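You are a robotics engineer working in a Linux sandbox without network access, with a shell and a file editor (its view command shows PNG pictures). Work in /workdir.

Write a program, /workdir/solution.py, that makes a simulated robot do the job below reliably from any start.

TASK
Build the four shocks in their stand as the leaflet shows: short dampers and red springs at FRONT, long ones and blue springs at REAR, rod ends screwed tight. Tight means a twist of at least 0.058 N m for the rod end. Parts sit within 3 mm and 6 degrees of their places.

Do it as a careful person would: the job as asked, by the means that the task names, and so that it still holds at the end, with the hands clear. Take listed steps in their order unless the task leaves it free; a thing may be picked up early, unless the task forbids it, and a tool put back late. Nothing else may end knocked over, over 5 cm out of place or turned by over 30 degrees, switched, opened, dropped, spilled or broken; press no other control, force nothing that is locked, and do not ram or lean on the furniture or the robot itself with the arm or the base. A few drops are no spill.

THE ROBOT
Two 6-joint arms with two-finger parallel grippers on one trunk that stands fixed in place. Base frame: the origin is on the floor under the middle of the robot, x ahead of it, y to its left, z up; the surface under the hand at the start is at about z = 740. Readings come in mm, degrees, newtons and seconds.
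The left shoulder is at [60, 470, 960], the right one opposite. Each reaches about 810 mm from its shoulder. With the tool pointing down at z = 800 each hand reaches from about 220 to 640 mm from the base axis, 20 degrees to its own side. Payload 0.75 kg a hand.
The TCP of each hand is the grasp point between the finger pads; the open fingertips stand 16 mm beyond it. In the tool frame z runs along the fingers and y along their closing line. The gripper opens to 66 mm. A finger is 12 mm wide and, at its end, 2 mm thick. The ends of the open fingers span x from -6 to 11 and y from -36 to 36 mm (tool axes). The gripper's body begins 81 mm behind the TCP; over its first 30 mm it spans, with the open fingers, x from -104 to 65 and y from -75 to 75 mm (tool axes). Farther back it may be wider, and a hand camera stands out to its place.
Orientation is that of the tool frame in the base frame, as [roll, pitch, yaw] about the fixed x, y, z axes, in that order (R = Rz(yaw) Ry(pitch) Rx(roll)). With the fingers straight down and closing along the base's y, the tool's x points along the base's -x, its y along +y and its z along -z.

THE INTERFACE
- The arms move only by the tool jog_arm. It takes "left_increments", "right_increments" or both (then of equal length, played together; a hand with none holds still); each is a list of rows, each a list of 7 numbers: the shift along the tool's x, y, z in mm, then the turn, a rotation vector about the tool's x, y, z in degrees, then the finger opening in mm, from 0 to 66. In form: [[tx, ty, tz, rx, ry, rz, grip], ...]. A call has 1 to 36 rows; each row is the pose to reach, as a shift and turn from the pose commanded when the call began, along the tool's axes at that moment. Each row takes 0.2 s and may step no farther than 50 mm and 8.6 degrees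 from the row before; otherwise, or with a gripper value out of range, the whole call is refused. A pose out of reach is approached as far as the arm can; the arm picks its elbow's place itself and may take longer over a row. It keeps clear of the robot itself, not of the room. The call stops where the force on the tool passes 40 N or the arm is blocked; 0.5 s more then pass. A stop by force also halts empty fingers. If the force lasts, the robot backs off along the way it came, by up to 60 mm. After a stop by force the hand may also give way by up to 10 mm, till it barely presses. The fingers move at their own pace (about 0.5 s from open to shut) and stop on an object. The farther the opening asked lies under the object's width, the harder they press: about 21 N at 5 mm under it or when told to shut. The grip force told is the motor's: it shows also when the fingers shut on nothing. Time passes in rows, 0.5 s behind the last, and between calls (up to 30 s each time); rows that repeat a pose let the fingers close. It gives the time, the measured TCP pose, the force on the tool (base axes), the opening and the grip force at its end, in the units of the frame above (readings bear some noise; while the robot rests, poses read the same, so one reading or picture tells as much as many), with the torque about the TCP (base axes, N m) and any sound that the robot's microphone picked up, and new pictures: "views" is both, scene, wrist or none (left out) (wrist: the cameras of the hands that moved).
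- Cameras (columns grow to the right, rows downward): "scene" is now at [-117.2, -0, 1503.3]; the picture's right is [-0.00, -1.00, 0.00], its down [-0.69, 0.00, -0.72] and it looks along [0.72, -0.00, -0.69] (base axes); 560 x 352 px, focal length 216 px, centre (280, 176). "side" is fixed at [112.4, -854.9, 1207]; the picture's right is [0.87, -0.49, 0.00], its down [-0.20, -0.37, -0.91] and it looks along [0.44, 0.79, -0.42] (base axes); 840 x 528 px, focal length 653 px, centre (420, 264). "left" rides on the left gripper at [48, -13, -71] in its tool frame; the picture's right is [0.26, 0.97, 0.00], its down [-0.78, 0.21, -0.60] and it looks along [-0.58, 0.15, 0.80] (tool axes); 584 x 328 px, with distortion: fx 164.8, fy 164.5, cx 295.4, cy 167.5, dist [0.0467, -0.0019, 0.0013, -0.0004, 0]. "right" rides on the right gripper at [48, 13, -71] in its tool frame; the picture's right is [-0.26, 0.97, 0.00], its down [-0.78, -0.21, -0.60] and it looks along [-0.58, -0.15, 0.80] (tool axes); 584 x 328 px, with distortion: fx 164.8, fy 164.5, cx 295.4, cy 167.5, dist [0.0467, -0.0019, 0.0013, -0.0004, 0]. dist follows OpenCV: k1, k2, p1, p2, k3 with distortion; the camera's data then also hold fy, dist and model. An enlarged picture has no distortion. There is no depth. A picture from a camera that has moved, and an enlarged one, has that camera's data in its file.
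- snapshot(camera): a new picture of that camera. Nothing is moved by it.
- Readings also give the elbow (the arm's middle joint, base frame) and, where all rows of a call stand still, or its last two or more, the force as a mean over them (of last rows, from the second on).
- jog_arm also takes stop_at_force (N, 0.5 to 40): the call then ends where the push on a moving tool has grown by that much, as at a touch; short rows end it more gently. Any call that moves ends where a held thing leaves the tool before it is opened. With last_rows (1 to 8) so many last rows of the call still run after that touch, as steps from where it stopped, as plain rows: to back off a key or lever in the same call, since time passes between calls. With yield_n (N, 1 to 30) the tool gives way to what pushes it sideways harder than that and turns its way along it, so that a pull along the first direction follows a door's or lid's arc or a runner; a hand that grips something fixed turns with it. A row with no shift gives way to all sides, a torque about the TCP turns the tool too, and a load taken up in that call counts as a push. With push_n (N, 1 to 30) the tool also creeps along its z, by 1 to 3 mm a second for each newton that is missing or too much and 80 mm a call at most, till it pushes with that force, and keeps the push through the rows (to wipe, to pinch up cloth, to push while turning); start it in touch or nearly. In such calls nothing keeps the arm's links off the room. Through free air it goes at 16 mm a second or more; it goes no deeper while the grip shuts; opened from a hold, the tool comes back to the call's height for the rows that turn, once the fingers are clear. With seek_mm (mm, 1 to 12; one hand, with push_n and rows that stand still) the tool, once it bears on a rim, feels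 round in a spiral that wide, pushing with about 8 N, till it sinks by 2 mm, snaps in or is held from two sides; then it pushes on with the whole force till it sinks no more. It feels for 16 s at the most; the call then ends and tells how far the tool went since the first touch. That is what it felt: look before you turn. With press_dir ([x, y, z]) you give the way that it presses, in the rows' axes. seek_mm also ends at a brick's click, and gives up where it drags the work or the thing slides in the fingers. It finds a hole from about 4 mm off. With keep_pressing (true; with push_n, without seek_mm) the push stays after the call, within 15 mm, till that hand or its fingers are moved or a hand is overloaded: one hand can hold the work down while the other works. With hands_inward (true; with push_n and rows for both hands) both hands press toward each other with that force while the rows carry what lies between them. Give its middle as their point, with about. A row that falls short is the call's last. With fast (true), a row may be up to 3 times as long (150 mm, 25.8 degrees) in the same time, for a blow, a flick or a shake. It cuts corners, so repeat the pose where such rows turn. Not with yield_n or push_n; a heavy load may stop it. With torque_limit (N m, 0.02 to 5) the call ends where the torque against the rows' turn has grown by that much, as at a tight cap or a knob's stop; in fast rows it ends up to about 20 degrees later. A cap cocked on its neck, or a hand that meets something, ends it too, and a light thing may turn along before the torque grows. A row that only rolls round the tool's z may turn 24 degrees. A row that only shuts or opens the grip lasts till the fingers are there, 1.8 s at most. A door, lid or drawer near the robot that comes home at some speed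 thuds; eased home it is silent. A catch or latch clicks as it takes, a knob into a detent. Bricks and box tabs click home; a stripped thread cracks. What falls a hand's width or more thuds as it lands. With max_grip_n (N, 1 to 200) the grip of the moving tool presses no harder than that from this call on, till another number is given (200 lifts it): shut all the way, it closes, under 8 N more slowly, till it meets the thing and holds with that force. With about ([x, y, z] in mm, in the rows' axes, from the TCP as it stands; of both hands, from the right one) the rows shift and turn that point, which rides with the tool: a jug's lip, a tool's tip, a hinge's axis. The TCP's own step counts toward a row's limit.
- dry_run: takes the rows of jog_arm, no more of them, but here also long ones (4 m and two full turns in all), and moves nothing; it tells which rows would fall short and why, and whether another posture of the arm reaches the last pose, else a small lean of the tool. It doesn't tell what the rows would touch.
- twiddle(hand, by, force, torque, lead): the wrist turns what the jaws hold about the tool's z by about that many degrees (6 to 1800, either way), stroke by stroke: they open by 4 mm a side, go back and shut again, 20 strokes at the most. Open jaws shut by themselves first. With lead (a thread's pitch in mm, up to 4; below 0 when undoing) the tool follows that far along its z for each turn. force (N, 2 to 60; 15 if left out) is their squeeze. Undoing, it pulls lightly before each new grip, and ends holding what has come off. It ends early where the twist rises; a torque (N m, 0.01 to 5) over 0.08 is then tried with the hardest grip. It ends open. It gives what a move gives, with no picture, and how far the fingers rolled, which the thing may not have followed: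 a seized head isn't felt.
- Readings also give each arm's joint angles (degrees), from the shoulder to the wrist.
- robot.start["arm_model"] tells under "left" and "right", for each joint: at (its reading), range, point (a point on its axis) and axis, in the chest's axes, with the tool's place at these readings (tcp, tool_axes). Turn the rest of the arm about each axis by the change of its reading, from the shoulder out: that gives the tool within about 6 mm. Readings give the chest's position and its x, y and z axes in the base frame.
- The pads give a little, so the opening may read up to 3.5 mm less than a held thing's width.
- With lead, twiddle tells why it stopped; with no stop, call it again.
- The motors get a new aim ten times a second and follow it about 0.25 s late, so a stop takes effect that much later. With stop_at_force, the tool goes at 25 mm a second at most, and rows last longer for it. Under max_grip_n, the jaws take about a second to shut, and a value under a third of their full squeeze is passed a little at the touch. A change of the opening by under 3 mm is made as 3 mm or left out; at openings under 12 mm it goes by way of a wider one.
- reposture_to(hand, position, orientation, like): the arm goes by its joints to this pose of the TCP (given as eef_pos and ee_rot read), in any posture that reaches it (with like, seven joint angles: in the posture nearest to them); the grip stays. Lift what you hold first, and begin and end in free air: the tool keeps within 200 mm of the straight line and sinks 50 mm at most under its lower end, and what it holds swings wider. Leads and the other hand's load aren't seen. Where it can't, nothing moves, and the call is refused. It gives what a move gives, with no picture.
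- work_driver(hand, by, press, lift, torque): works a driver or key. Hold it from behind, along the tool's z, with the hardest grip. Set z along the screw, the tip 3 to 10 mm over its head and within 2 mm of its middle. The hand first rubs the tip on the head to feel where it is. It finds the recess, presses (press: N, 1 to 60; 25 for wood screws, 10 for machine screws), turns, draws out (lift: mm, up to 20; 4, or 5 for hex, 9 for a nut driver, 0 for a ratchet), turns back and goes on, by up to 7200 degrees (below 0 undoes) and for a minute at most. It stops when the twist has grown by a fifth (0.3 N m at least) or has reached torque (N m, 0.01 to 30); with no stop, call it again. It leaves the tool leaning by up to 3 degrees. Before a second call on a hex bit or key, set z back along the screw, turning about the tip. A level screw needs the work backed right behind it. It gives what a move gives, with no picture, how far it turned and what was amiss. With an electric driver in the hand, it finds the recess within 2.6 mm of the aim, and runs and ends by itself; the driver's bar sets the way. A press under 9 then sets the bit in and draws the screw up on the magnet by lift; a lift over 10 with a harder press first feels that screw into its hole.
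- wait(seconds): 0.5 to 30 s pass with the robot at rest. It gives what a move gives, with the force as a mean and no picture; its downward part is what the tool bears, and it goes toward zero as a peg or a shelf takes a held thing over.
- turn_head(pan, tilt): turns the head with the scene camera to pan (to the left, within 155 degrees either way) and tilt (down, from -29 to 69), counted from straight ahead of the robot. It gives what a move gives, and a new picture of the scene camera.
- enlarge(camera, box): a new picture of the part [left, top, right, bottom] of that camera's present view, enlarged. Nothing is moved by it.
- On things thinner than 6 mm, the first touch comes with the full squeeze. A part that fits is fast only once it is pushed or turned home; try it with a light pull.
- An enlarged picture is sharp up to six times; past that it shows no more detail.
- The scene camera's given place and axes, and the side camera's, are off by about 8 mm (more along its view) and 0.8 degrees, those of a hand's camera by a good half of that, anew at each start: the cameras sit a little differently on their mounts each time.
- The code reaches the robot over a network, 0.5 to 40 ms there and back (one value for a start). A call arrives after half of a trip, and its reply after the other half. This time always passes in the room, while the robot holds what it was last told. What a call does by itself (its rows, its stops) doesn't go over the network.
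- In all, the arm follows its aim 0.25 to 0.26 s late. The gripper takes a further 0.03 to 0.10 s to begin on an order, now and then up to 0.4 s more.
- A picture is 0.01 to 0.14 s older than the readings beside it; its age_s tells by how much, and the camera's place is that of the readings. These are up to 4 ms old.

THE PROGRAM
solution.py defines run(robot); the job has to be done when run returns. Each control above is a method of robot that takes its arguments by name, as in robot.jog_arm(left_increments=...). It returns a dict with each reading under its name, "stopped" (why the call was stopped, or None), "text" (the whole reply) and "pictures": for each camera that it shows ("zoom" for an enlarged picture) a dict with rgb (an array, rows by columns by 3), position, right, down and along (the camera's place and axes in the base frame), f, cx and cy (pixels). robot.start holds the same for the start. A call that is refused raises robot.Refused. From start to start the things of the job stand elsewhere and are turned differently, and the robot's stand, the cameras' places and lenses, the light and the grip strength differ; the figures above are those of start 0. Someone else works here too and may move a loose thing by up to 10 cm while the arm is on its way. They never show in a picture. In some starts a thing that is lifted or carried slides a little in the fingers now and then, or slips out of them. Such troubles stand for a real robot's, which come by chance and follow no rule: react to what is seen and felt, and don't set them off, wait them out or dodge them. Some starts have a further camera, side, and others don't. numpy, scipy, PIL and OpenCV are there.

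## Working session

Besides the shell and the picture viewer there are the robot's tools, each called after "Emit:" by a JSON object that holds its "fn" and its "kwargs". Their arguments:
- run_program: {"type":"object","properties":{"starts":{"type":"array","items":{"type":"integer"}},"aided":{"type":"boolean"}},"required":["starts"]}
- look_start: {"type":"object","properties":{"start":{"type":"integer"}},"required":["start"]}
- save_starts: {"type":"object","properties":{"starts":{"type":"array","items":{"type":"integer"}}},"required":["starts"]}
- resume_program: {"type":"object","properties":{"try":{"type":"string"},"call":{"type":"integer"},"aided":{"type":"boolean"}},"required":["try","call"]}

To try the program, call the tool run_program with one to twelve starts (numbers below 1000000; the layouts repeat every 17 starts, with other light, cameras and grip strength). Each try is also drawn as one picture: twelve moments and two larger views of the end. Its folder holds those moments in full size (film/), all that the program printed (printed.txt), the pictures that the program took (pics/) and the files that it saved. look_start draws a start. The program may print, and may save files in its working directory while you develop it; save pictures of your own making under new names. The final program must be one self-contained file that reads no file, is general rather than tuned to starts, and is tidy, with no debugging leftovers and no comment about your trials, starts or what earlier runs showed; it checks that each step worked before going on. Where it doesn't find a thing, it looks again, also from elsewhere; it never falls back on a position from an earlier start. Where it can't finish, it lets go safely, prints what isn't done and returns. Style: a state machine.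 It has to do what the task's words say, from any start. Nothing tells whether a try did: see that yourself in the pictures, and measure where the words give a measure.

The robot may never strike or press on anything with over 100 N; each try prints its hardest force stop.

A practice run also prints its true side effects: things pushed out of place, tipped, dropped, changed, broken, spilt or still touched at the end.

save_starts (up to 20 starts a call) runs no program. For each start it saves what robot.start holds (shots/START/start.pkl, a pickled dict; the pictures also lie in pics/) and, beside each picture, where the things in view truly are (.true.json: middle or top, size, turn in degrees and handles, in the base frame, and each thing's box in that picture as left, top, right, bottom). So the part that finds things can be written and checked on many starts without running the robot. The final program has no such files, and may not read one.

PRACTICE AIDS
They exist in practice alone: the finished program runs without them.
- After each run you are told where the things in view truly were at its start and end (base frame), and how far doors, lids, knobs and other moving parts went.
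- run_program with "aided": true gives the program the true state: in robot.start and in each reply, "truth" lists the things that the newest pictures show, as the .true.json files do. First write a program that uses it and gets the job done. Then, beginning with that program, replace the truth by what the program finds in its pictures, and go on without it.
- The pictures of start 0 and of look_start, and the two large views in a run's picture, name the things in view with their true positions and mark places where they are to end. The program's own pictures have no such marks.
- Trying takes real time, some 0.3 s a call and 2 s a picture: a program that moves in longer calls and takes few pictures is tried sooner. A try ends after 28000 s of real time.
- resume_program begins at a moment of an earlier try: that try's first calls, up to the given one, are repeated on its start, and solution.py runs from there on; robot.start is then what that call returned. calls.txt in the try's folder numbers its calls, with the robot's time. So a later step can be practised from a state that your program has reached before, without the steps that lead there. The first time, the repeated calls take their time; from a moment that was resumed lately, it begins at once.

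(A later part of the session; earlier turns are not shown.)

```bash
cd /workdir; cat src/g_job.py
```

```text
# ---------------------------------------------------------------- the job

# Hand poses as x, distance to the hand's own side, z, azimuth and lean.
CALIBRATION_POSES = [(330, 330, 200, 20, 0), (330, 330, 185, -60, 0), (330, 330, 185, 100, 0), (300, 80, 185, 55, 0),
                     (400, 50, 185, 50, 35), (380, 150, 185, 85, 30), (400, 300, 185, -15, 30), (430, 420, 185, 10, 25),
                     (400, 420, 185, 10, -20), (520, 100, 185, 40, 20)]
LOOKOUTS = np.array([(190, 280, 430, 8, 26), (270, 170, 380, 5, 8), (400, 430, 370, 45, 25), (300, 250, 380, 0, -20),
                     (440, 150, 330, 15, 22)])
LOOKOUT_SHIFT = np.array([(20, 60, -20, -15, -13), (90, -10, -20, 10, 8), (60, 20, -20, 20, -5), (30, -50, -10, 10, 0),
                          (40, 60, -10, -10, 0)])
TIGHT, TWIST_SCATTER = 0.058, 0.015    # N m
PITCH, THREAD_TRAVEL = 0.7, 4.29
MOST_HOPS, MOST_TROUBLES = 90, 20


def station_pose(arm, station):
    x, y, z, facing, lean = station
    return np.array([x, -arm.mirror * y, z], float), attitude(arm.mirror * facing, lean)


class Thread:
    """A rod end's way down its rod: the turn that is sure to be left (slack, in degrees) and the twist that it meets.

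    The wrist's friction and binding show as twist too, so strokes well before the end give the readings' zero, and a twist
    counts only where it lasts.
    """

    def __init__(self, slack=360 * THREAD_TRAVEL / PITCH):
        self.slack, self.idle, self.twists = slack, [], []

    def feel(self, arm, turned):
        self.slack -= turned
        R, by_rim = arm.pose()[1], arm.gap > 10.5
        if self.slack > 130:
            self.idle.append((azimuth(R), by_rim, arm.twist()))
            return
        azimuths, grips, readings = np.reshape(self.idle, (-1, 3)).T
        weights = np.exp(-(wrap(azimuths - azimuth(R)) / 12) ** 2) * np.where(grips == by_rim, 1, 0.1)
        self.twists.append((arm.twist(3) - weights @ readings / (weights.sum() + 0.5)) / cos(leaning(R)))

    def tight(self, arm):
        """Whether the twist has been met; a grip by the rim gives way before it can pass that by much."""
        if self.slack > 0:
            return len(self.twists) > 4 and np.median(self.twists[-5:]) > TIGHT + 6 * TWIST_SCATTER
        recent = self.twists[-10:]
        held = max((np.median(recent[k:k + 3]) for k in range(len(recent) - 2)), default=0.0)
        return held > TIGHT + TWIST_SCATTER * (1 if arm.gap > 10.5 and self.slack < -35 else 2)


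class Job:
    """The state machine: each state is a method that returns the next state."""

    def __init__(self, robot):
        self.robot, self.bench = robot, Bench()
        self.arms = [Arm(robot, "right"), Arm(robot, "left")]
        self.sketches, self.failed = [], []
        self.hop, self.askew = None, [False] * len(SLOT_PLACES)
        self.hops = self.troubles = self.lost = self.searches = 0
        self.threads = [Thread() for _ in SLOT_PLACES]

    def run(self, state):
        while state:
            try:
                state = state()
            except (Trouble, self.robot.Refused) as trouble:
                note("TROUBLE", state.__name__, trouble)
                self.troubles += 1
                state = self.recover if self.troubles < MOST_TROUBLES + 5 else None
        self.report()

    # --- getting about

    def other(self, arm):
        return self.arms[arm is self.arms[0]]

    def ceiling(self):
        return 168.0 if self.bench.stand is None else self.bench.obstacles().ceiling()

    def planner(self):
        return Planner(self.arms, self.bench, self.failed, 2.0 * self.searches)

    def travel(self, arm, p, R, grip=None):
        """Goes up, over everything, and ends at this pose or straight over it."""
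        ceiling = self.ceiling()
        arm.rise(ceiling)
        near(arm.berth(self.other(arm), arm.over(p, R, ceiling), R))
        arm.swing(arm.over(p, R, ceiling), R, ceiling, Obstacles([], self.bench.leaflet), grip)

    def go_to(self, arm, station, grip=None):
        p, R = station_pose(arm, station)
        if norm(arm.pose()[0] - p) > 20:
            self.travel(arm, p, R, grip)

    def park(self, arm):
        self.go_to(arm, LOOKOUTS[0], 0)

    def park_both(self):
        """Parks the arms, first the one whose way keeps farther from the other."""
        for arm in sorted(self.arms, key=lambda arm: -arm.berth(self.other(arm), *station_pose(arm, LOOKOUTS[0]))):
            self.park(arm)

    def watch(self, arm, point):
        """Sends the other hand to where its camera sees the point from the side; returns the hands that see it."""
        watcher, obstacles = self.other(arm), self.bench.obstacles()
        distance, facing = (a.ravel() for a in np.meshgrid([150.0, 200.0, 260.0], SPINS))
        R = attitude(facing, 35)
        p = np.r_[point[:2], max(self.ceiling() + 18, 175)] - distance[:, None] * heading(facing)
        cost = posture_cost(watcher, p, R) + ((np.abs(wrap(facing - azimuth(arm.pose()[1]))) - 90) / 15) ** 2 + distance / 30
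        busy = cKDTree(arm.body(arm.q))
        for k in np.flatnonzero(cost < NEVER):
            hand, camera = gripper_points(66) @ R[k].T + p[k], p[k] + R[k] @ watcher.camera_seat[0]
            ray = point + 8 * Z + np.arange(28, norm(camera - point), 6)[:, None] * unit(camera - point)
            room = busy.query(np.r_[hand, watcher.links(watcher.joints(p[k], R[k]))])[0].min()
            cost[k] += NEVER * (room < 70 or obstacles.clearance(hand) < 10) + 20 * ramp(room, 110, 70) + 30 * ramp(obstacles.clearance(ray), 8, 0)
        for k in np.argsort(cost)[:min((cost < NEVER).sum(), 16)]:
            if watcher.berth(arm, p[k], R[k]) > 55:
                note("watch", facing[k], distance[k], cost[k], cost[k] - cost.min())
                self.travel(watcher, p[k], R[k], 66)
                return [arm, watcher]
        return [arm]

    # --- measuring

    def close_up(self, arm, points, margin, *shown):
        """An enlarged view of these points, with the parts that may confuse it hidden."""
        view = arm.zoom(arm.look(), points, margin)
        p, R = self.other(arm).pose()
        outlines = [finger @ R.T + p for finger in finger_points(self.other(arm).gap)]
        outlines += [piece for part in self.bench.loose + self.bench.mounted() if part not in shown for piece in part.hull()]
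        return view.masked([piece for piece in outlines if view.inside(view.project(piece)).any()])

    def sight(self, arm, part):
        """Measures a resting part from close by."""
        view = self.close_up(arm, part.ends(), 24, part)
        middle, before = part.at(part.middle), part.R
        twins = {seen: copy.copy(part) for seen in [view] + [view.shaded()] * (part.shape.colour == "black")}
        score, share, twin = max(((*self.bench.refine([seen], twin, 12.0), twin) for seen, twin in twins.items()),
                                 key=lambda find: find[0] + 2 * find[1])
        part.p, part.R = twin.p, max(twin.R @ rot_z(np.arange(0, 360, 1 if part.round else 180)), key=lambda R: np.sum(R * before))
        note("sight", score, share, part.at(part.middle) - middle, rotvec(part.R @ before.T))
        keep("sight", view, part.detail(), part.p, part.R)
        return score > 0.5 and share > 0.45

    def gauge(self, eyes, entry):
        """Measures how the part sits in the hand, against the stand or cup that it is to meet at entry."""
        arm, part, slot = self.hop.arm, self.hop.part, self.hop.slot
        shock = [] if slot is None else self.bench.shocks[slot]
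        guide = [] if slot is None else {"damper": STAND, "rod end": [CUP_EDGES]}.get(part.kind, [])
        guide_p, guide_R = (shock[-1].p, shock[-1].R) if shock else self.bench.stand
        p, R = arm.pose()
        points = [entry, p + R @ part.seat[0], p + R @ PAD]
        points += [guide_p + 4 * Z] if guide == [CUP_EDGES] else [guide_p + np.sign(SLOT_PLACES[slot]) * 50 * guide_R[:, 1]] if guide else []
        views = [self.close_up(eye, points, 14, *shock) for eye in eyes]
        p, R = arm.pose()
        part.p, part.R = p + R @ part.seat[0], R @ part.seat[1]
        for view in views if guide else []:
            ray = unit(guide_p - view.p)
            across = unit(np.cross(Z, ray))
            frame = np.array([across, np.cross(ray, across), ray]).T
            seen, _, share = fit([view.masked(part.hull(), 2)], guide, guide_p, guide_R, [2, 2, 0.3, 0.01, 0.01, 0.01], frame=frame)
            view.p = view.p - (seen - guide_p) * (share > 0.3)
            note(" guide", share, (seen - guide_p) @ frame)
            keep("guide", view, guide[-1], guide_p, guide_R)
        if guide == STAND:
            views = [view.masked([piece @ guide_R.T + guide_p for piece in STAND[2].pieces], 0.3) for view in views]
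        shape, pads = part.detail(held=True), p + R @ PAD
        turns = [rot(R @ [sideways, pivoted, 0]) for pivoted in range(-24, 25, 6) for sideways in ([-12, 0, 12] if part.kind == "rod end" else [0])]
        poses = [(pads + turn @ (part.p - pads), turn @ part.R) for turn in turns]
        found_p, found_R, score, share = locate(views, shape, poses, spread(8, 1.0, (R[:, 0], R[:, 2])), [3, 3, 3, 5, 5, 0.1 if part.round else 8],
                                                part.waist, [-20, -7, 7, 20] if part.kind == "damper" else [0])
        note("gauge", score, share, found_p - part.p, rotvec(found_R @ part.R.T))
        for view in views: keep("held", view, shape, found_p, found_R)
        if share < 0.5:
            raise Trouble(f"the {part} does not show between the fingers")
        part.p, part.R, part.seat = found_p, found_R, (R.T @ (found_p - p), R.T @ found_R)

    # --- states

    def calibrate(self):
        """Fits each arm's model to where its camera finds itself over the mat's grid."""
        for arm in self.arms:
            arm.anchor(arm.joints(np.array([300, -arm.mirror * 330, 280.0]), attitude(0, 0)))
        for arm in self.arms:
            arm.calibration[12:15] = self.arms[0].calibration[12:15]
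            for station in CALIBRATION_POSES:
                self.travel(arm, *station_pose(arm, station))
                view = arm.look(9.0 if not arm.sightings else 4.5 if len(arm.sightings) < 3 else 3.0)
                if view.errors is not None:
                    arm.sightings.append((arm.q, view.p, view.R, view.errors))
                    self.sketches.append(view)
                    arm.calibrate()
            note("calibrated", len(arm.sightings), arm.calibration[:6], arm.calibration[12:15])
            self.park(arm)
        self.bench.deck = [Slab(np.mean([arm.calibration[12:15] for arm in self.arms], 0), 0, (190, 620), 96)]
        return self.search

    def survey(self):
        """Checks that the parts are still where they were."""
        self.park_both()
        changed = self.bench.lacking() > self.lost or self.bench.gone([arm.look() for arm in self.arms])
        return self.search if changed else self.choose

    def search(self):
        """Looks from more and more places, other ones at each repeat, for the parts that are not accounted for."""
        bench, views = self.bench, []
        for lookout, least in zip(LOOKOUTS + self.searches * LOOKOUT_SHIFT, (0.8, 0.7, 0.55, 0.55, 0.48)):
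            for arm in self.arms:
                self.go_to(arm, lookout, 0)
            views += [arm.panorama() for arm in self.arms]
            if bench.stand is None:
                bench.find_stand(views)
                if bench.stand is None:
                    continue
                bench.find_table(views + self.sketches)
                self.sketches = []
            bench.find_boards(views)
            note("gone", [str(part) for part in bench.gone(views)])
            bench.forget(bench.gone(views))
            bench.find_mounted(views)
            while bench.lacking() and bench.find_parts(views, least):
                pass
            if not bench.lacking():
                break
        note("search", len(views), [(str(part), count) for part, count in bench.missing()])
        shot(self, views)
        self.lost = bench.lacking()
        self.park_both()
        return self.choose

    def choose(self):
        """Takes up the leaflet's steps in their order."""
        bench = self.bench
        checkpoint(self)
        self.hops += 1
        if all(bench.tight) or self.hops > MOST_HOPS or self.troubles > MOST_TROUBLES:
            return self.finish
        slack = [slot for slot, shock in enumerate(bench.shocks) if len(shock) == len(KINDS) and not bench.tight[slot]]
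        if slack:
            self.hop = self.planner().turning(slack[0])
            note("HOP turn", self.hops, describe(self.hop))
            return self.inspect
        self.hop = bench.stand and self.planner().next_hop(KINDS[min(map(len, bench.shocks))])
        if self.hop:
            note("HOP", self.hops, describe(self.hop))
            self.searches = 0
            return self.pick
        self.searches += 1
        bench.forget_loose()
        return self.search if self.searches < 3 else self.finish

    def pick(self):
        """Goes over the part, measures it and comes down to it."""
        hop, bench = self.hop, self.bench
        arm, part, waist, opening = hop.arm, hop.part, hop.waist(), hop.opening()
        (p, R), access = hop.grasp_pose(), self.planner().access(hop)
        hover = (np.concatenate(part.hull())[:, 2].max() - part.at(waist)[2] + 24) * Z
        steeply = part.upright() and part.height > 50 and leaning(R) > 30
        self.park(self.other(arm))
        if steeply:
            steep = attitude(azimuth(R), 25)
            self.travel(arm, p + arm.lengths[2] * (steep - R)[:, 2] * [1, 1, 0], steep, opening)
        else:
            self.travel(arm, p, R, opening)
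            arm.move(p + hover, R)
        if not self.sight(arm, part):
            bench.forget_loose()
            raise Trouble(f"the {part} is not where it was")
        (planned_p, planned_R), (p, R) = (p, R), hop.grasp_pose()
        if norm(p - planned_p) > 8 or norm(rotvec(R @ planned_R.T)) > 14:
            self.failed.append((part.at(part.middle), planned_R))
            return self.choose
        if self.planner().access(hop) > access + 5:
            return self.choose
        if steeply:
            self.travel(arm, p, R)
            arm.look()
        arm.settle(p + 0.6 * hover, R, 2.0, 2)
        error = arm.settle(p, R, 0.9, 4)
        note("reach", error)
        if error > 3.5:
            bench.forget_loose()
            raise Trouble(f"something is in the way of the {part}")
        return self.push if isinstance(hop, Nudge) else self.grip

    def push(self):
        """Pushes the part out into the open; the search then finds how it has come to lie."""
        arm, way, (p, R) = self.hop.arm, self.hop.way(), self.hop.grasp_pose()
        self.bench.loose.remove(self.hop.part)
        arm.move(p + (NUDGE + 4) * way, R, step=4.0, free=False)
        arm.move(p + (NUDGE - 2) * way + 3 * Z, R, free=False)
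        arm.rise(self.ceiling())
        return self.survey

    def grip(self):
        """Shuts the fingers on the part and checks by their gap that they have it."""
        hop, bench = self.hop, self.bench
        arm, part, waist, (p, R) = hop.arm, hop.part, hop.waist(), hop.arm.pose()
        gap, by_faces = arm.squeeze(0), abs(hop.grasp[0, 1]) > 0.7
        gaps = [(5.5, 14.6), (21, 25.5)] if hop.pinch else [part.gaps] if part.kind != "rod end" else [(5.5, 10.5) if by_faces else (11, 14.6)]
        for _ in range(2):
            if part.kind == "rod end" and 13.1 < gap < 15.5:    # wedged across the corners of its rim
                note("wedged", gap)
                arm.squeeze(gap + 5)
                gap = arm.squeeze(0)
        note("grip", gap)
        bench.loose.remove(part)
        if not any(low < gap < high for low, high in gaps):
            arm.squeeze(hop.opening())
            raise Trouble(f"the fingers did not close on the {part}")
        arm.held, part.seat = part, ((part.at(waist) - p) @ R * [1, 0, 1] - waist * hop.grasp[2], hop.grasp.T)
        return self.carry

    def carry(self):
        arm, part, goal = self.hop.arm, self.hop.part, self.hop.goal
        R, gap = goal.R @ self.hop.grasp, arm.gap
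        self.travel(arm, goal.p - R @ part.seat[0], R)
        note("carried", arm.gap)
        if arm.gap < min(gap - 2, 5):
            raise Trouble(f"the {part} has left the fingers")
        return self.place if goal.upright() and not self.hop.pinch else self.lay_down

    def lay_down(self):
        """Lays the part on the mat; the search then finds how it has come to lie."""
        arm, part, goal = self.hop.arm, self.hop.part, self.hop.goal
        waist = self.hop.waist()
        R, point = goal.R @ self.hop.grasp, part.seat[0] + waist * part.seat[1][:, 2]
        depth = arm.lower(point, goal.at(waist), R, 1.0)
        note("laid", depth)
        self.let_go(arm, self.hop.opening())
        return self.survey

    def place(self):
        """Lowers the part upright onto the mat, into its slot, or onto its shock."""
        arm, part, goal, slot = self.hop.arm, self.hop.part, self.hop.goal, self.hop.slot
        # Height over the goal at which the part meets what takes it, and the least and most that it has to go on from there.
        height, least, most = (0.0, -2.0, 1.5) if slot is None else {
            "damper": (TAB, 12.0, 15.7), "spring": (part.neck - 34, part.neck - 39, part.neck - 36),
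            "cup": (20.0, 10.5, 12.0), "rod end": (6.2, 0.5, 3.0)}[part.kind]
        entry, eyes, lead = goal.p + height * Z, None, 0.0
        hover = (44 if part.kind == "spring" and slot is not None else 18) * Z
        R = goal.R @ self.hop.grasp
        for _ in range(6):
            arm.move(entry + hover - R @ part.seat[0], R)
            eyes = eyes or self.watch(arm, entry)
            for _ in range(2):
                self.gauge(eyes, entry)
                R = turn_between(part.R[:, 2], Z) @ arm.pose()[1]
                if part.kind == "damper":
                    R = rot_z(wrap(azimuth(goal.R) - azimuth(R @ part.seat[1]), 180)) @ R
                else:
                    R = min(rot_z(np.array([0.0, -8, 8, -16, 16])) @ R,
                            key=lambda R: posture_cost(arm, entry + hover - R @ part.seat[0], R) >= NEVER)
                if norm(rotvec(R @ arm.pose()[1].T)) < 7:
                    break
                arm.move(entry + hover - R @ part.seat[0], R)
            if posture_cost(arm, goal.p - R @ part.seat[0], R) >= NEVER:
                raise Trouble(f"the {part} has slid too far in the fingers")
            depth = arm.lower(part.seat[0], entry, R, min(most, 21), lead)
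            lead -= 0.6 * np.clip(dot(arm.spot(part.seat[0]) - entry, heading(arm.q[0])), -5, 3)
            if part.kind == "damper" and 0.8 < depth < least:
                depth = arm.coax(part.seat[0], entry, R, most)
            if most > 21 and depth > 19:
                arm.move(entry - most * Z - R @ part.seat[0], R, free=False)
                depth = (entry - arm.spot(part.seat[0]))[2]
            note("depth", depth, traced())
            for eye in eyes[1:]: keep("down", eye.zoom(eye.look(), [entry, entry + 15 * Z], 15))
            if slot is not None and part.kind == "rod end":
                if least < depth < most:
                    return self.start_thread
            elif depth > least:
                return self.release
        raise Trouble(f"the {part} does not go home")

    def let_go(self, arm, opening):
        """Opens as wide as there is room for, which frees a fingertip that has caught between coils, and lifts the hand."""
        arm.relax()
        (p, R), obstacles, openings = arm.pose(), self.bench.obstacles(arm.held), opening + np.array([0, 4, 8, 12])
        room = np.array([obstacles.room(p[None], R[None], gap, min(arm.held.floor(), STAND_TOP))[0] for gap in openings])
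        arm.squeeze(openings[room >= min(room[0], 2.0)].max())
        note("open", arm.gap)
        arm.held = None
        arm.rise(self.ceiling())

    def release(self):
        """Opens the fingers and measures how the part has come to stand."""
        bench, (arm, part, _, goal, slot) = self.bench, self.hop[1:6]
        part.p, part.R = goal.p, goal.R
        bench.loose.append(part)
        self.let_go(arm, part.opening)
        shock = [] if slot is None else bench.shocks[slot]
        views = [self.close_up(eye, part.ends(), 16, part, *shock) for eye in self.arms if norm(eye.pose()[0] - part.p) < 350]
        shifts = np.concatenate([spread(3, 1.0) + z * Z for z in range(-2, 12)])
        p, R, score, share = locate(views, part.detail(), [(part.p, part.R)], shifts, [2, 2, 3, 3, 3, 20 * (part.kind == "rod end") + 0.1], part.middle)
        offset = p + part.middle * R[:, 2] - part.at(part.middle)
        note("check", score, share, offset, rotvec(R @ part.R.T))
        for view in views: keep("check", view, part.detail(), p, R)
        if score < 0.35 or share < 0.4:
            bench.loose.remove(part)
        elif slot is None:
            part.p = part.p + offset * [1, 1, 0]
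        elif offset[2] > 2.0:
            part.p = part.p + offset
        elif slot in bench.wanting(part):
            bench.loose.remove(part)
            shock.append(part)
        return self.survey

    def start_thread(self):
        """Gives the rod end its first turn, in the grip that brought it."""
        arm, part, grasp, goal, slot = self.hop[1:6]
        arm.relax()
        self.park(self.other(arm))
        eye, pad = goal.at(part.waist + THREAD_TRAVEL), part.seat[0] + part.waist * part.seat[1][:, 2]
        R = arm.pose()[1]
        arm.glide(arm.cone(eye - 5 * Z, pad, R, wrap(azimuth(goal.R @ grasp) - azimuth(R)) - STROKE), dwell=1, free=False)
        self.threads[slot] = Thread(Thread().slack - wrap(azimuth(R) - azimuth(arm.pose()[1])))
        offset = arm.spot(pad) - eye
        note("first", offset, arm.gap)
        if offset[2] < -2.7:
            raise Trouble("the rod end has slipped off the rod")
        part.p, part.R = goal.p + THREAD_TRAVEL * Z, rot_z(azimuth(arm.pose()[1]))
        self.bench.shocks[slot].append(part)
        arm.squeeze(part.opening)
        arm.held = None
        return self.screw

    def screw(self):
        """Turns the rod end stroke by stroke, the hand swinging round the rod, till it is tight."""
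        arm, part, grasp, goal, slot = self.hop[1:6]
        thread, last, lean = self.threads[slot], azimuth(goal.R @ grasp) - STROKE, leaning(goal.R @ grasp)
        now = last - 15 + (azimuth(part.R) - last + 15) % 90
        self.park(self.other(arm))
        for stroke in range(48):
            eye, start = part.at(part.waist), now + 92 if now < last + 6 else now + 2
            R = attitude(start, lean)
            if norm(arm.spot(PAD) - eye) > 15:
                self.travel(arm, eye - R @ PAD, R, part.opening)
                arm.move(eye + 20 * Z - R @ PAD, R)
            else:
                arm.glide(arm.cone(eye, PAD, attitude(now, lean), start - now), dwell=2)
            error = arm.settle(eye - R @ PAD, R, 1.8, 3)
            if arm.squeeze(0) < 4:
                raise Trouble("the rod end is not between the fingers")
            gap = arm.gap
            now, height = start - 2, max(part.p[2] - goal.p[2], 0.0)
            path = arm.cone(goal.at(part.waist + height - 4), PAD, R, last - start)
            for facing in arm.turn(path, 1 if thread.slack < 800 else len(path)):
                thread.feel(arm, wrap(now - facing))
                now -= wrap(now - facing)
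                if thread.tight(arm):
                    break
            self.bench.tight[slot] = thread.tight(arm)
            stroked(arm, start, now, error, gap, self.bench.tight[slot])
            part.p = goal.at(height - PITCH * (start - 2 - now) / 360)
            arm.squeeze(part.opening)
            if self.bench.tight[slot]:
                break
        note("screwed", stroke, thread.slack, " ".join("%d" % round(100 * t) for t in thread.twists), strokes())
        arm.relax()
        return self.inspect

    def inspect(self):
        """Measures the rod end on its rod: it has to be down on its cup, to have met the twist there, and to stand upright."""
        bench, (arm, part, grasp, goal, slot) = self.bench, self.hop[1:6]
        R = rot_z(-STROKE / 2) @ goal.R @ grasp
        self.travel(arm, goal.at(part.waist) - R @ PAD, R, 40)
        eyes, foot, spins = self.watch(arm, goal.p), bench.slot(slot), part.rests()[0][1]
        points = [goal.p - 12 * Z, goal.at(part.height + THREAD_TRAVEL)]
        offset = None
        for margin, reach in ((12, 2.0), (12, 2.0), (32, 5.0)):
            self.robot.wait(seconds=8.0 if offset is not None else 2.0)
            views = [self.close_up(eye, points, margin, *bench.shocks[slot]) for eye in eyes]
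            shifts = np.concatenate([spread(reach, 0.3 * reach + 0.4) + z * Z for z in range(-1, 8)])
            poses = [(foot + tilt @ (goal.p - foot), tilt @ spin) for tilt in rot(spread(12.1 * (reach > 2), 4.0)) for spin in spins]
            p, R, score, share = locate(views, part.shape, poses, shifts, [2, 2, 3, 2, 2, 15], 12)
            offset = p + 12 * R[:, 2] - goal.at(12)
            note("seated", score, share, offset, angle(R[:, 2], Z))
            for view in views: keep("seated", view, part.shape, p, R)
            if score > 0.75 and share > 0.6 and norm(offset[:2]) < 2:
                break
        if score < 0.45:
            bench.forget([part])
            return self.survey
        part.p, part.R = goal.p + offset, rot_z(azimuth(R))
        cup = bench.shocks[slot][-2]
        views = [view.masked(part.moved(p, R).hull()) for view in views]
        cup_p, cup_R, score, _ = locate(views, CUP_EDGES, [(p - cup.height * R[:, 2], R)], spread(7, 1.0), [2, 2, 1, 3, 3, 0.1], cup.middle)
        note("cupoff", score, norm((cup.moved(cup_p, cup_R).at(cup.height) - p)[:2]))
        self.askew[slot] = score > 0.6 and norm((cup.moved(cup_p, cup_R).at(cup.height) - p)[:2]) > 3
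        bench.tight[slot] &= offset[2] < 1.1 and norm(offset) < 3
        self.threads[slot] = Thread(min(self.threads[slot].slack - STROKE, 360 * (offset[2] + 0.3) / PITCH))
        self.troubles += 2 * (not bench.tight[slot])
        return self.survey if bench.tight[slot] or self.troubles > MOST_TROUBLES else self.screw

    def recover(self):
        """Frees the hands after trouble: what they still hold goes back onto the mat."""
        if self.hop:
            place = self.hop.goal if self.hop.arm.held else self.hop.part
            self.failed.append((place.at(place.middle), place.R @ self.hop.grasp))
        for arm in self.arms:
            if not arm.held or arm.gap < 4:
                arm.held = None
                arm.squeeze(max(arm.grip, arm.gap + 12 * (arm.gap < 30)))
            arm.regain()
        for arm in self.arms:
            if arm.held:
                self.park(self.other(arm))
                self.hop = self.planner().put_away(arm)
                note("HOP away", describe(self.hop))
                return self.carry
        return self.survey

    def finish(self):
        self.park_both()
        return None

    def report(self):
        for index, shock in enumerate(self.bench.shocks):
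            lacking = KINDS[len(shock):] or ["tightening"] * (not self.bench.tight[index])
            if lacking:
                print(f"Not done: shock {index + 1} from the front lacks its {', '.join(lacking)}.")
            if self.askew[index]:
                print(f"Not done: the cup of shock {index + 1} from the front is jammed off its seat.")


def run(robot):
    job = Job(robot)
    job.run(job.calibrate)
```

Emit:
{"fn": "run_program", "kwargs": {"starts": [94,97,98,99,100,101,102,103]}}

```text
start 94: the program ran to its end; ended at 1470 s after 1256 calls; force stops 0; side effects: rod end is still touched; picture: runs/062_start94/film.png
truly, at the start (base frame, mm): short damper middle [577.0, 307.0, 801.0], turned -107.0 degrees; red spring middle [596.0, 176.0, 769.0], turned -132.0 degrees; spring cup middle [611.0, -16.0, 747.0], turned 43.0 degrees; short damper middle [591.0, 402.0, 801.0], turned -100.0 degrees; red spring middle [474.0, 404.0, 769.0], turned 18.0 degrees; spring cup middle [406.0, 73.0, 747.0], turned 103.0 degrees; long damper middle [584.0, 355.0, 809.0], turned -93.0 degrees; blue spring middle [598.0, 118.0, 777.0], turned -97.0 degrees; spring cup middle [353.0, -209.0, 747.0], turned 39.0 degrees; long damper middle [570.0, 260.0, 809.0], turned -86.0 degrees; blue spring middle [443.0, 345.0, 777.0], turned 141.0 degrees; spring cup middle [499.0, -317.0, 747.0], turned 11.0 degrees; rod end middle [576.0, -97.0, 745.0], turned -165.0 degrees; rod end middle [643.0, -217.0, 766.0], turned -111.0 degrees; rod end middle [629.0, -257.0, 766.0], turned -101.0 degrees; rod end middle [604.0, -301.0, 759.0], turned -152.0 degrees
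truly, at the end (base frame, mm): short damper middle [505.0, 78.0, 805.0], turned -90.0 degrees; red spring middle [506.0, 78.0, 814.0], turned -109.0 degrees; spring cup middle [505.0, 78.0, 846.0], turned 137.0 degrees; short damper middle [505.0, 134.0, 805.0], turned -90.0 degrees; red spring middle [504.0, 133.0, 814.0], turned 17.0 degrees; spring cup middle [505.0, -34.0, 862.0], turned 80.0 degrees; long damper middle [505.0, 22.0, 813.0], turned -90.0 degrees; blue spring middle [504.0, 22.0, 822.0], turned -89.0 degrees; spring cup middle [505.0, 134.0, 846.0], turned 43.0 degrees; long damper middle [505.0, -34.0, 813.0], turned -94.0 degrees; blue spring middle [505.0, -34.0, 822.0], turned -50.0 degrees; spring cup middle [505.0, 22.0, 862.0], turned -92.0 degrees; rod end middle [419.0, -140.0, 745.0], turned -99.0 degrees; rod end middle [641.0, -218.0, 766.0], turned -112.0 degrees; rod end middle [505.0, -34.0, 881.0], turned -5.0 degrees; rod end middle [602.0, -302.0, 759.0], turned -152.0 degrees
hops 17 calls 1256 843 s cpu 72 mem 316 ['pick the cup is not where it was'] [] ['CRASH e "solution.py", line 2212, in screw\n    thread.feel(arm, wrap(now - facing))\n    ~~~~~~~~~~~^^^^^^^^^^^^^^^^^^^^^^^^^\n  File "solution.py", line 1803, in feel\n    self.twists.append((arm.twist(3) - weights @ readings / (weights.sum() + 0.5)) / cos(leaning(R)))\n                        ~~~~~~~~~^^^\n  File "solution.py", line 693, in twist\n    twisted(self, [-dot(torque, self.forward(self.q)[1][:, 2]) for torque in torques])\n    ~~~~~~~^^^^^^^^^^^^^^^^^^^^^^^^^^^^^^^^^^^^^^^^^^^^^^^^^^^^^^^^^^^^^^^^^^^^^^^^^^^\n  File "solution.py", line 2310, in twisted\n    if len(t)>1: TW[-1]=\'[\'+\'/\'.join(\'%d\'%round(100*x) for x in t)+\']\'\n                 ~~^^^^\nIndexError: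 list assignment index out of range\n']

start 97: the program ran to its end; ended at 1363 s after 1098 calls; force stops 0; side effects: rod end is still touched; picture: runs/062_start97/film.png
truly, at the start (base frame, mm): short damper middle [568.0, 147.0, 801.0], turned -97.0 degrees; red spring middle [466.0, 200.0, 769.0], turned 94.0 degrees; spring cup middle [369.0, -395.0, 747.0], turned -72.0 degrees; short damper middle [564.0, 243.0, 801.0], turned -90.0 degrees; red spring middle [567.0, 418.0, 769.0], turned 130.0 degrees; spring cup middle [399.0, 3.0, 747.0], turned -110.0 degrees; long damper middle [566.0, 195.0, 809.0], turned -83.0 degrees; blue spring middle [348.0, 76.0, 777.0], turned 47.0 degrees; spring cup middle [498.0, -188.0, 747.0], turned 66.0 degrees; long damper middle [569.0, 100.0, 809.0], turned -76.0 degrees; blue spring middle [514.0, 329.0, 777.0], turned 152.0 degrees; spring cup middle [417.0, -321.0, 747.0], turned -69.0 degrees; rod end middle [586.0, -163.0, 745.0], turned -162.0 degrees; rod end middle [593.0, -242.0, 766.0], turned -94.0 degrees; rod end middle [575.0, -294.0, 759.0], turned -6.0 degrees; rod end middle [562.0, -367.0, 745.0], turned 19.0 degrees
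truly, at the end (base frame, mm): short damper middle [505.0, 84.0, 805.0], turned -91.0 degrees; red spring middle [505.0, 28.0, 814.0], turned -150.0 degrees; spring cup middle [505.0, 28.0, 846.0], turned 147.0 degrees; short damper middle [505.0, 28.0, 805.0], turned -90.0 degrees; red spring middle [505.0, 84.0, 814.0], turned 98.0 degrees; spring cup middle [505.0, 84.0, 846.0], turned -93.0 degrees; long damper middle [505.0, -84.0, 813.0], turned -94.0 degrees; blue spring middle [505.0, -84.0, 822.0], turned 40.0 degrees; spring cup middle [504.0, -83.0, 862.0], turned 43.0 degrees; long damper middle [505.0, -28.0, 813.0], turned -90.0 degrees; blue spring middle [505.0, -29.0, 822.0], turned -95.0 degrees; spring cup middle [505.0, -29.0, 862.0], turned -157.0 degrees; rod end middle [586.0, -163.0, 745.0], turned -162.0 degrees; rod end middle [505.0, -84.0, 881.0], turned -5.0 degrees; rod end middle [575.0, -294.0, 759.0], turned -6.0 degrees; rod end middle [562.0, -367.0, 745.0], turned 19.0 degrees
hops 14 calls 1098 768 s cpu 69 mem 312 [] [] ['CRASH e "solution.py", line 2212, in screw\n    thread.feel(arm, wrap(now - facing))\n    ~~~~~~~~~~~^^^^^^^^^^^^^^^^^^^^^^^^^\n  File "solution.py", line 1803, in feel\n    self.twists.append((arm.twist(3) - weights @ readings / (weights.sum() + 0.5)) / cos(leaning(R)))\n                        ~~~~~~~~~^^^\n  File "solution.py", line 693, in twist\n    twisted(self, [-dot(torque, self.forward(self.q)[1][:, 2]) for torque in torques])\n    ~~~~~~~^^^^^^^^^^^^^^^^^^^^^^^^^^^^^^^^^^^^^^^^^^^^^^^^^^^^^^^^^^^^^^^^^^^^^^^^^^^\n  File "solution.py", line 2310, in twisted\n    if len(t)>1: TW[-1]=\'[\'+\'/\'.join(\'%d\'%round(100*x) for x in t)+\']\'\n                 ~~^^^^\nIndexError: list assignment index out of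 range\n']

start 98: the program ran to its end; ended at 1380 s after 1122 calls; force stops 0; side effects: rod end is still touched; picture: runs/062_start98/film.png
truly, at the start (base frame, mm): short damper middle [618.0, 170.0, 801.0], turned -90.0 degrees; red spring middle [460.0, 184.0, 769.0], turned -67.0 degrees; spring cup middle [595.0, -106.0, 747.0], turned -141.0 degrees; short damper middle [602.0, 265.0, 801.0], turned -83.0 degrees; red spring middle [503.0, 386.0, 769.0], turned -2.0 degrees; spring cup middle [613.0, -50.0, 747.0], turned 101.0 degrees; long damper middle [610.0, 217.0, 809.0], turned -76.0 degrees; blue spring middle [400.0, 124.0, 777.0], turned 80.0 degrees; spring cup middle [371.0, -222.0, 747.0], turned 12.0 degrees; long damper middle [626.0, 123.0, 809.0], turned -69.0 degrees; blue spring middle [380.0, 322.0, 777.0], turned 102.0 degrees; spring cup middle [645.0, -302.0, 747.0], turned 177.0 degrees; rod end middle [527.0, -253.0, 766.0], turned -110.0 degrees; rod end middle [521.0, -295.0, 766.0], turned -100.0 degrees; rod end middle [472.0, -347.0, 747.0], turned 51.0 degrees; rod end middle [510.0, -378.0, 766.0], turned -80.0 degrees
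truly, at the end (base frame, mm): short damper middle [505.0, 28.0, 805.0], turned -89.0 degrees; red spring middle [506.0, 84.0, 814.0], turned -75.0 degrees; spring cup middle [505.0, 28.0, 846.0], turned 159.0 degrees; short damper middle [505.0, 84.0, 805.0], turned -90.0 degrees; red spring middle [505.0, 28.0, 814.0], turned 110.0 degrees; spring cup middle [505.0, -83.0, 862.0], turned 84.0 degrees; long damper middle [505.0, -84.0, 813.0], turned -94.0 degrees; blue spring middle [504.0, -28.0, 822.0], turned 34.0 degrees; spring cup middle [505.0, 84.0, 846.0], turned 145.0 degrees; long damper middle [505.0, -28.0, 813.0], turned -90.0 degrees; blue spring middle [505.0, -83.0, 822.0], turned -126.0 degrees; spring cup middle [504.0, -28.0, 862.0], turned -147.0 degrees; rod end middle [505.0, -83.0, 881.0], turned -12.0 degrees; rod end middle [521.0, -295.0, 766.0], turned -100.0 degrees; rod end middle [472.0, -347.0, 747.0], turned 51.0 degrees; rod end middle [510.0, -378.0, 766.0], turned -80.0 degrees
hops 14 calls 1122 783 s cpu 54 mem 304 [] [] ['CRASH e "solution.py", line 2212, in screw\n    thread.feel(arm, wrap(now - facing))\n    ~~~~~~~~~~~^^^^^^^^^^^^^^^^^^^^^^^^^\n  File "solution.py", line 1803, in feel\n    self.twists.append((arm.twist(3) - weights @ readings / (weights.sum() + 0.5)) / cos(leaning(R)))\n                        ~~~~~~~~~^^^\n  File "solution.py", line 693, in twist\n    twisted(self, [-dot(torque, self.forward(self.q)[1][:, 2]) for torque in torques])\n    ~~~~~~~^^^^^^^^^^^^^^^^^^^^^^^^^^^^^^^^^^^^^^^^^^^^^^^^^^^^^^^^^^^^^^^^^^^^^^^^^^^\n  File "solution.py", line 2310, in twisted\n    if len(t)>1: TW[-1]=\'[\'+\'/\'.join(\'%d\'%round(100*x) for x in t)+\']\'\n                 ~~^^^^\nIndexError: list assignment index out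 of range\n']

start 99: the program ran to its end; ended at 1396 s after 1214 calls; force stops 0; side effects: rod end is still touched; picture: runs/062_start99/film.png
truly, at the start (base frame, mm): short damper middle [606.0, 223.0, 801.0], turned -102.0 degrees; red spring middle [405.0, 235.0, 769.0], turned -50.0 degrees; spring cup middle [441.0, -3.0, 747.0], turned 111.0 degrees; short damper middle [611.0, 319.0, 801.0], turned -95.0 degrees; red spring middle [541.0, 408.0, 769.0], turned -47.0 degrees; spring cup middle [368.0, 30.0, 747.0], turned 40.0 degrees; long damper middle [609.0, 271.0, 809.0], turned -88.0 degrees; blue spring middle [528.0, 207.0, 777.0], turned 27.0 degrees; spring cup middle [614.0, -119.0, 747.0], turned -18.0 degrees; long damper middle [603.0, 175.0, 809.0], turned -81.0 degrees; blue spring middle [349.0, 176.0, 777.0], turned 84.0 degrees; spring cup middle [405.0, -244.0, 747.0], turned -101.0 degrees; rod end middle [535.0, -191.0, 766.0], turned -118.0 degrees; rod end middle [536.0, -237.0, 759.0], turned -170.0 degrees; rod end middle [512.0, -272.0, 766.0], turned -98.0 degrees; rod end middle [591.0, -396.0, 745.0], turned 81.0 degrees
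truly, at the end (base frame, mm): short damper middle [505.0, 28.0, 805.0], turned -91.0 degrees; red spring middle [505.0, 28.0, 814.0], turned 100.0 degrees; spring cup middle [506.0, -83.0, 862.0], turned 93.0 degrees; short damper middle [505.0, 84.0, 805.0], turned -90.0 degrees; red spring middle [506.0, 85.0, 814.0], turned -78.0 degrees; spring cup middle [506.0, 85.0, 846.0], turned 56.0 degrees; long damper middle [505.0, -28.0, 813.0], turned -89.0 degrees; blue spring middle [505.0, -84.0, 822.0], turned 93.0 degrees; spring cup middle [505.0, -28.0, 862.0], turned -33.0 degrees; long damper middle [506.0, -84.0, 813.0], turned -94.0 degrees; blue spring middle [505.0, -28.0, 822.0], turned -5.0 degrees; spring cup middle [505.0, 28.0, 846.0], turned 29.0 degrees; rod end middle [534.0, -192.0, 766.0], turned -118.0 degrees; rod end middle [426.0, -135.0, 745.0], turned 137.0 degrees; rod end middle [506.0, -83.0, 882.0], turned -12.0 degrees; rod end middle [591.0, -396.0, 745.0], turned 81.0 degrees
hops 15 calls 1214 797 s cpu 62 mem 313 [] [] ['CRASH e "solution.py", line 2212, in screw\n    thread.feel(arm, wrap(now - facing))\n    ~~~~~~~~~~~^^^^^^^^^^^^^^^^^^^^^^^^^\n  File "solution.py", line 1803, in feel\n    self.twists.append((arm.twist(3) - weights @ readings / (weights.sum() + 0.5)) / cos(leaning(R)))\n                        ~~~~~~~~~^^^\n  File "solution.py", line 693, in twist\n    twisted(self, [-dot(torque, self.forward(self.q)[1][:, 2]) for torque in torques])\n    ~~~~~~~^^^^^^^^^^^^^^^^^^^^^^^^^^^^^^^^^^^^^^^^^^^^^^^^^^^^^^^^^^^^^^^^^^^^^^^^^^^\n  File "solution.py", line 2310, in twisted\n    if len(t)>1: TW[-1]=\'[\'+\'/\'.join(\'%d\'%round(100*x) for x in t)+\']\'\n                 ~~^^^^\nIndexError: list assignment index out of range\n']

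start 100: the program ran to its end; ended at 1395 s after 1230 calls; force stops 0; side effects: rod end is still touched; picture: runs/062_start100/film.png
truly, at the start (base frame, mm): short damper middle [569.0, 220.0, 801.0], turned -111.0 degrees; red spring middle [445.0, 241.0, 769.0], turned -101.0 degrees; spring cup middle [574.0, -54.0, 747.0], turned 89.0 degrees; short damper middle [589.0, 314.0, 801.0], turned -104.0 degrees; red spring middle [480.0, 347.0, 769.0], turned -9.0 degrees; spring cup middle [435.0, -255.0, 747.0], turned -145.0 degrees; long damper middle [579.0, 267.0, 809.0], turned -97.0 degrees; blue spring middle [348.0, 80.0, 777.0], turned 37.0 degrees; spring cup middle [481.0, -306.0, 747.0], turned -163.0 degrees; long damper middle [558.0, 173.0, 809.0], turned -90.0 degrees; blue spring middle [409.0, 158.0, 777.0], turned 114.0 degrees; spring cup middle [363.0, -373.0, 747.0], turned -34.0 degrees; rod end middle [570.0, -168.0, 745.0], turned 71.0 degrees; rod end middle [588.0, -321.0, 766.0], turned -94.0 degrees; rod end middle [587.0, -363.0, 766.0], turned -84.0 degrees; rod end middle [586.0, -405.0, 766.0], turned -74.0 degrees
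truly, at the end (base frame, mm): short damper middle [505.0, 34.0, 805.0], turned -90.0 degrees; red spring middle [506.0, 35.0, 814.0], turned -55.0 degrees; spring cup middle [505.0, -22.0, 846.0], turned 79.0 degrees; short damper middle [505.0, -22.0, 805.0], turned -90.0 degrees; red spring middle [505.0, -22.0, 814.0], turned 123.0 degrees; spring cup middle [506.0, -133.0, 862.0], turned -101.0 degrees; long damper middle [505.0, -78.0, 813.0], turned -88.0 degrees; blue spring middle [504.0, -78.0, 822.0], turned 0.0 degrees; spring cup middle [505.0, -79.0, 862.0], turned -96.0 degrees; long damper middle [505.0, -133.0, 813.0], turned -94.0 degrees; blue spring middle [505.0, -134.0, 822.0], turned 170.0 degrees; spring cup middle [506.0, 34.0, 846.0], turned 136.0 degrees; rod end middle [354.0, -146.0, 745.0], turned 165.0 degrees; rod end middle [587.0, -321.0, 766.0], turned -95.0 degrees; rod end middle [506.0, -133.0, 882.0], turned -12.0 degrees; rod end middle [583.0, -405.0, 766.0], turned -75.0 degrees
hops 16 calls 1230 800 s cpu 72 mem 308 ['pick the cup is not where it was'] [] ['CRASH e "solution.py", line 2212, in screw\n    thread.feel(arm, wrap(now - facing))\n    ~~~~~~~~~~~^^^^^^^^^^^^^^^^^^^^^^^^^\n  File "solution.py", line 1803, in feel\n    self.twists.append((arm.twist(3) - weights @ readings / (weights.sum() + 0.5)) / cos(leaning(R)))\n                        ~~~~~~~~~^^^\n  File "solution.py", line 693, in twist\n    twisted(self, [-dot(torque, self.forward(self.q)[1][:, 2]) for torque in torques])\n    ~~~~~~~^^^^^^^^^^^^^^^^^^^^^^^^^^^^^^^^^^^^^^^^^^^^^^^^^^^^^^^^^^^^^^^^^^^^^^^^^^^\n  File "solution.py", line 2310, in twisted\n    if len(t)>1: TW[-1]=\'[\'+\'/\'.join(\'%d\'%round(100*x) for x in t)+\']\'\n                 ~~^^^^\nIndexError: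 list assignment index out of range\n']

start 101: the program ran to its end; ended at 1404 s after 1187 calls; force stops 0; side effects: rod end is still touched; picture: runs/062_start101/film.png
truly, at the start (base frame, mm): short damper middle [563.0, 230.0, 801.0], turned -110.0 degrees; red spring middle [383.0, 235.0, 769.0], turned -79.0 degrees; spring cup middle [459.0, -351.0, 747.0], turned -62.0 degrees; short damper middle [582.0, 325.0, 801.0], turned -103.0 degrees; red spring middle [500.0, 396.0, 769.0], turned -14.0 degrees; spring cup middle [535.0, -193.0, 747.0], turned -132.0 degrees; long damper middle [572.0, 277.0, 809.0], turned -96.0 degrees; blue spring middle [377.0, 136.0, 777.0], turned 45.0 degrees; spring cup middle [406.0, 7.0, 747.0], turned 88.0 degrees; long damper middle [553.0, 183.0, 809.0], turned -89.0 degrees; blue spring middle [417.0, 189.0, 777.0], turned 112.0 degrees; spring cup middle [710.0, -220.0, 747.0], turned -35.0 degrees; rod end middle [588.0, -82.0, 745.0], turned 66.0 degrees; rod end middle [570.0, -293.0, 766.0], turned -81.0 degrees; rod end middle [578.0, -334.0, 766.0], turned -71.0 degrees; rod end middle [602.0, -371.0, 759.0], turned 120.0 degrees
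truly, at the end (base frame, mm): short damper middle [505.0, 84.0, 805.0], turned -90.0 degrees; red spring middle [505.0, 28.0, 814.0], turned 59.0 degrees; spring cup middle [505.0, 84.0, 846.0], turned 81.0 degrees; short damper middle [505.0, 28.0, 805.0], turned -90.0 degrees; red spring middle [505.0, 84.0, 814.0], turned -90.0 degrees; spring cup middle [505.0, -28.0, 862.0], turned -137.0 degrees; long damper middle [505.0, -28.0, 813.0], turned -90.0 degrees; blue spring middle [505.0, -28.0, 822.0], turned -15.0 degrees; spring cup middle [504.0, -85.0, 862.0], turned 84.0 degrees; long damper middle [504.0, -84.0, 813.0], turned -94.0 degrees; blue spring middle [504.0, -84.0, 822.0], turned 174.0 degrees; spring cup middle [505.0, 28.0, 846.0], turned -39.0 degrees; rod end middle [355.0, -209.0, 745.0], turned -133.0 degrees; rod end middle [568.0, -292.0, 766.0], turned -82.0 degrees; rod end middle [504.0, -85.0, 882.0], turned -12.0 degrees; rod end middle [599.0, -371.0, 759.0], turned 119.0 degrees
hops 15 calls 1187 790 s cpu 57 mem 313 [] [] ['CRASH e "solution.py", line 2212, in screw\n    thread.feel(arm, wrap(now - facing))\n    ~~~~~~~~~~~^^^^^^^^^^^^^^^^^^^^^^^^^\n  File "solution.py", line 1803, in feel\n    self.twists.append((arm.twist(3) - weights @ readings / (weights.sum() + 0.5)) / cos(leaning(R)))\n                        ~~~~~~~~~^^^\n  File "solution.py", line 693, in twist\n    twisted(self, [-dot(torque, self.forward(self.q)[1][:, 2]) for torque in torques])\n    ~~~~~~~^^^^^^^^^^^^^^^^^^^^^^^^^^^^^^^^^^^^^^^^^^^^^^^^^^^^^^^^^^^^^^^^^^^^^^^^^^^\n  File "solution.py", line 2310, in twisted\n    if len(t)>1: TW[-1]=\'[\'+\'/\'.join(\'%d\'%round(100*x) for x in t)+\']\'\n                 ~~^^^^\nIndexError: list assignment index out of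 range\n']

start 102: the program ran to its end; ended at 1467 s after 1202 calls; force stops 0; side effects: rod end is still touched; picture: runs/062_start102/film.png
truly, at the start (base frame, mm): short damper middle [596.0, 191.0, 801.0], turned -100.0 degrees; red spring middle [484.0, 224.0, 769.0], turned -122.0 degrees; spring cup middle [481.0, -481.0, 747.0], turned -16.0 degrees; short damper middle [597.0, 287.0, 801.0], turned -93.0 degrees; red spring middle [359.0, 242.0, 769.0], turned -51.0 degrees; spring cup middle [553.0, -75.0, 747.0], turned 103.0 degrees; long damper middle [596.0, 239.0, 809.0], turned -86.0 degrees; blue spring middle [400.0, 164.0, 777.0], turned 67.0 degrees; spring cup middle [305.0, -265.0, 747.0], turned -77.0 degrees; long damper middle [595.0, 143.0, 809.0], turned -79.0 degrees; blue spring middle [509.0, 155.0, 777.0], turned 105.0 degrees; spring cup middle [447.0, -57.0, 747.0], turned -5.0 degrees; rod end middle [545.0, -289.0, 766.0], turned -97.0 degrees; rod end middle [549.0, -331.0, 766.0], turned -87.0 degrees; rod end middle [553.0, -373.0, 766.0], turned -77.0 degrees; damper block middle [596.0, 215.0, 751.0], turned -91.0 degrees
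truly, at the end (base frame, mm): short damper middle [505.0, 34.0, 805.0], turned -89.0 degrees; red spring middle [505.0, 33.0, 814.0], turned -120.0 degrees; spring cup middle [503.0, -134.0, 862.0], turned 78.0 degrees; short damper middle [505.0, -22.0, 805.0], turned -90.0 degrees; red spring middle [504.0, -21.0, 814.0], turned -180.0 degrees; spring cup middle [505.0, -78.0, 862.0], turned 140.0 degrees; long damper middle [505.0, -78.0, 813.0], turned -91.0 degrees; blue spring middle [505.0, -79.0, 822.0], turned -15.0 degrees; spring cup middle [504.0, -22.0, 846.0], turned 81.0 degrees; long damper middle [504.0, -134.0, 813.0], turned -94.0 degrees; blue spring middle [504.0, -134.0, 822.0], turned 56.0 degrees; spring cup middle [505.0, 34.0, 846.0], turned 21.0 degrees; rod end middle [542.0, -290.0, 766.0], turned -96.0 degrees; rod end middle [503.0, -135.0, 882.0], turned -12.0 degrees; rod end middle [551.0, -374.0, 766.0], turned -76.0 degrees; peg block middle [549.0, -353.0, 750.0], turned -84.0 degrees
hops 16 calls 1202 829 s cpu 61 mem 306 [] [] ['CRASH e "solution.py", line 2212, in screw\n    thread.feel(arm, wrap(now - facing))\n    ~~~~~~~~~~~^^^^^^^^^^^^^^^^^^^^^^^^^\n  File "solution.py", line 1803, in feel\n    self.twists.append((arm.twist(3) - weights @ readings / (weights.sum() + 0.5)) / cos(leaning(R)))\n                        ~~~~~~~~~^^^\n  File "solution.py", line 693, in twist\n    twisted(self, [-dot(torque, self.forward(self.q)[1][:, 2]) for torque in torques])\n    ~~~~~~~^^^^^^^^^^^^^^^^^^^^^^^^^^^^^^^^^^^^^^^^^^^^^^^^^^^^^^^^^^^^^^^^^^^^^^^^^^^\n  File "solution.py", line 2310, in twisted\n    if len(t)>1: TW[-1]=\'[\'+\'/\'.join(\'%d\'%round(100*x) for x in t)+\']\'\n                 ~~^^^^\nIndexError: list assignment index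 out of range\n']

start 103: the program ran to its end; ended at 1224 s after 996 calls; force stops 0; side effects: rod end is still touched; picture: runs/062_start103/film.png
truly, at the start (base frame, mm): short damper middle [596.0, 293.0, 801.0], turned -102.0 degrees; red spring middle [441.0, 344.0, 769.0], turned -120.0 degrees; spring cup middle [392.0, -359.0, 747.0], turned -53.0 degrees; short damper middle [600.0, 389.0, 801.0], turned -95.0 degrees; red spring middle [374.0, 322.0, 769.0], turned -57.0 degrees; spring cup middle [597.0, -228.0, 747.0], turned -47.0 degrees; long damper middle [598.0, 341.0, 809.0], turned -88.0 degrees; blue spring middle [344.0, 189.0, 777.0], turned 20.0 degrees; spring cup middle [602.0, 122.0, 747.0], turned -13.0 degrees; long damper middle [594.0, 245.0, 809.0], turned -81.0 degrees; blue spring middle [425.0, 288.0, 777.0], turned -10.0 degrees; spring cup middle [417.0, -38.0, 747.0], turned 115.0 degrees; rod end middle [522.0, -143.0, 766.0], turned -97.0 degrees; rod end middle [526.0, -185.0, 766.0], turned -87.0 degrees; rod end middle [512.0, -223.0, 759.0], turned -139.0 degrees; rod end middle [516.0, -313.0, 745.0], turned 177.0 degrees
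truly, at the end (base frame, mm): short damper middle [505.0, 78.0, 805.0], turned -90.0 degrees; red spring middle [505.0, 134.0, 814.0], turned -97.0 degrees; spring cup middle [504.0, 23.0, 862.0], turned -161.0 degrees; short damper middle [505.0, 134.0, 805.0], turned -90.0 degrees; red spring middle [505.0, 78.0, 814.0], turned 30.0 degrees; spring cup middle [506.0, -34.0, 862.0], turned -85.0 degrees; long damper middle [505.0, 22.0, 813.0], turned -90.0 degrees; blue spring middle [506.0, -34.0, 822.0], turned 73.0 degrees; spring cup middle [505.0, 134.0, 846.0], turned -13.0 degrees; long damper middle [506.0, -34.0, 813.0], turned -94.0 degrees; blue spring middle [504.0, 22.0, 822.0], turned 72.0 degrees; spring cup middle [505.0, 78.0, 846.0], turned 121.0 degrees; rod end middle [506.0, -33.0, 882.0], turned -5.0 degrees; rod end middle [524.0, -187.0, 766.0], turned -86.0 degrees; rod end middle [512.0, -226.0, 759.0], turned -138.0 degrees; rod end middle [516.0, -313.0, 745.0], turned 177.0 degrees
hops 13 calls 996 689 s cpu 58 mem 312 [] [] ['CRASH e "solution.py", line 2212, in screw\n    thread.feel(arm, wrap(now - facing))\n    ~~~~~~~~~~~^^^^^^^^^^^^^^^^^^^^^^^^^\n  File "solution.py", line 1803, in feel\n    self.twists.append((arm.twist(3) - weights @ readings / (weights.sum() + 0.5)) / cos(leaning(R)))\n                        ~~~~~~~~~^^^\n  File "solution.py", line 693, in twist\n    twisted(self, [-dot(torque, self.forward(self.q)[1][:, 2]) for torque in torques])\n    ~~~~~~~^^^^^^^^^^^^^^^^^^^^^^^^^^^^^^^^^^^^^^^^^^^^^^^^^^^^^^^^^^^^^^^^^^^^^^^^^^^\n  File "solution.py", line 2310, in twisted\n    if len(t)>1: TW[-1]=\'[\'+\'/\'.join(\'%d\'%round(100*x) for x in t)+\']\'\n                 ~~^^^^\nIndexError: list assignment index out of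 range\n']
```

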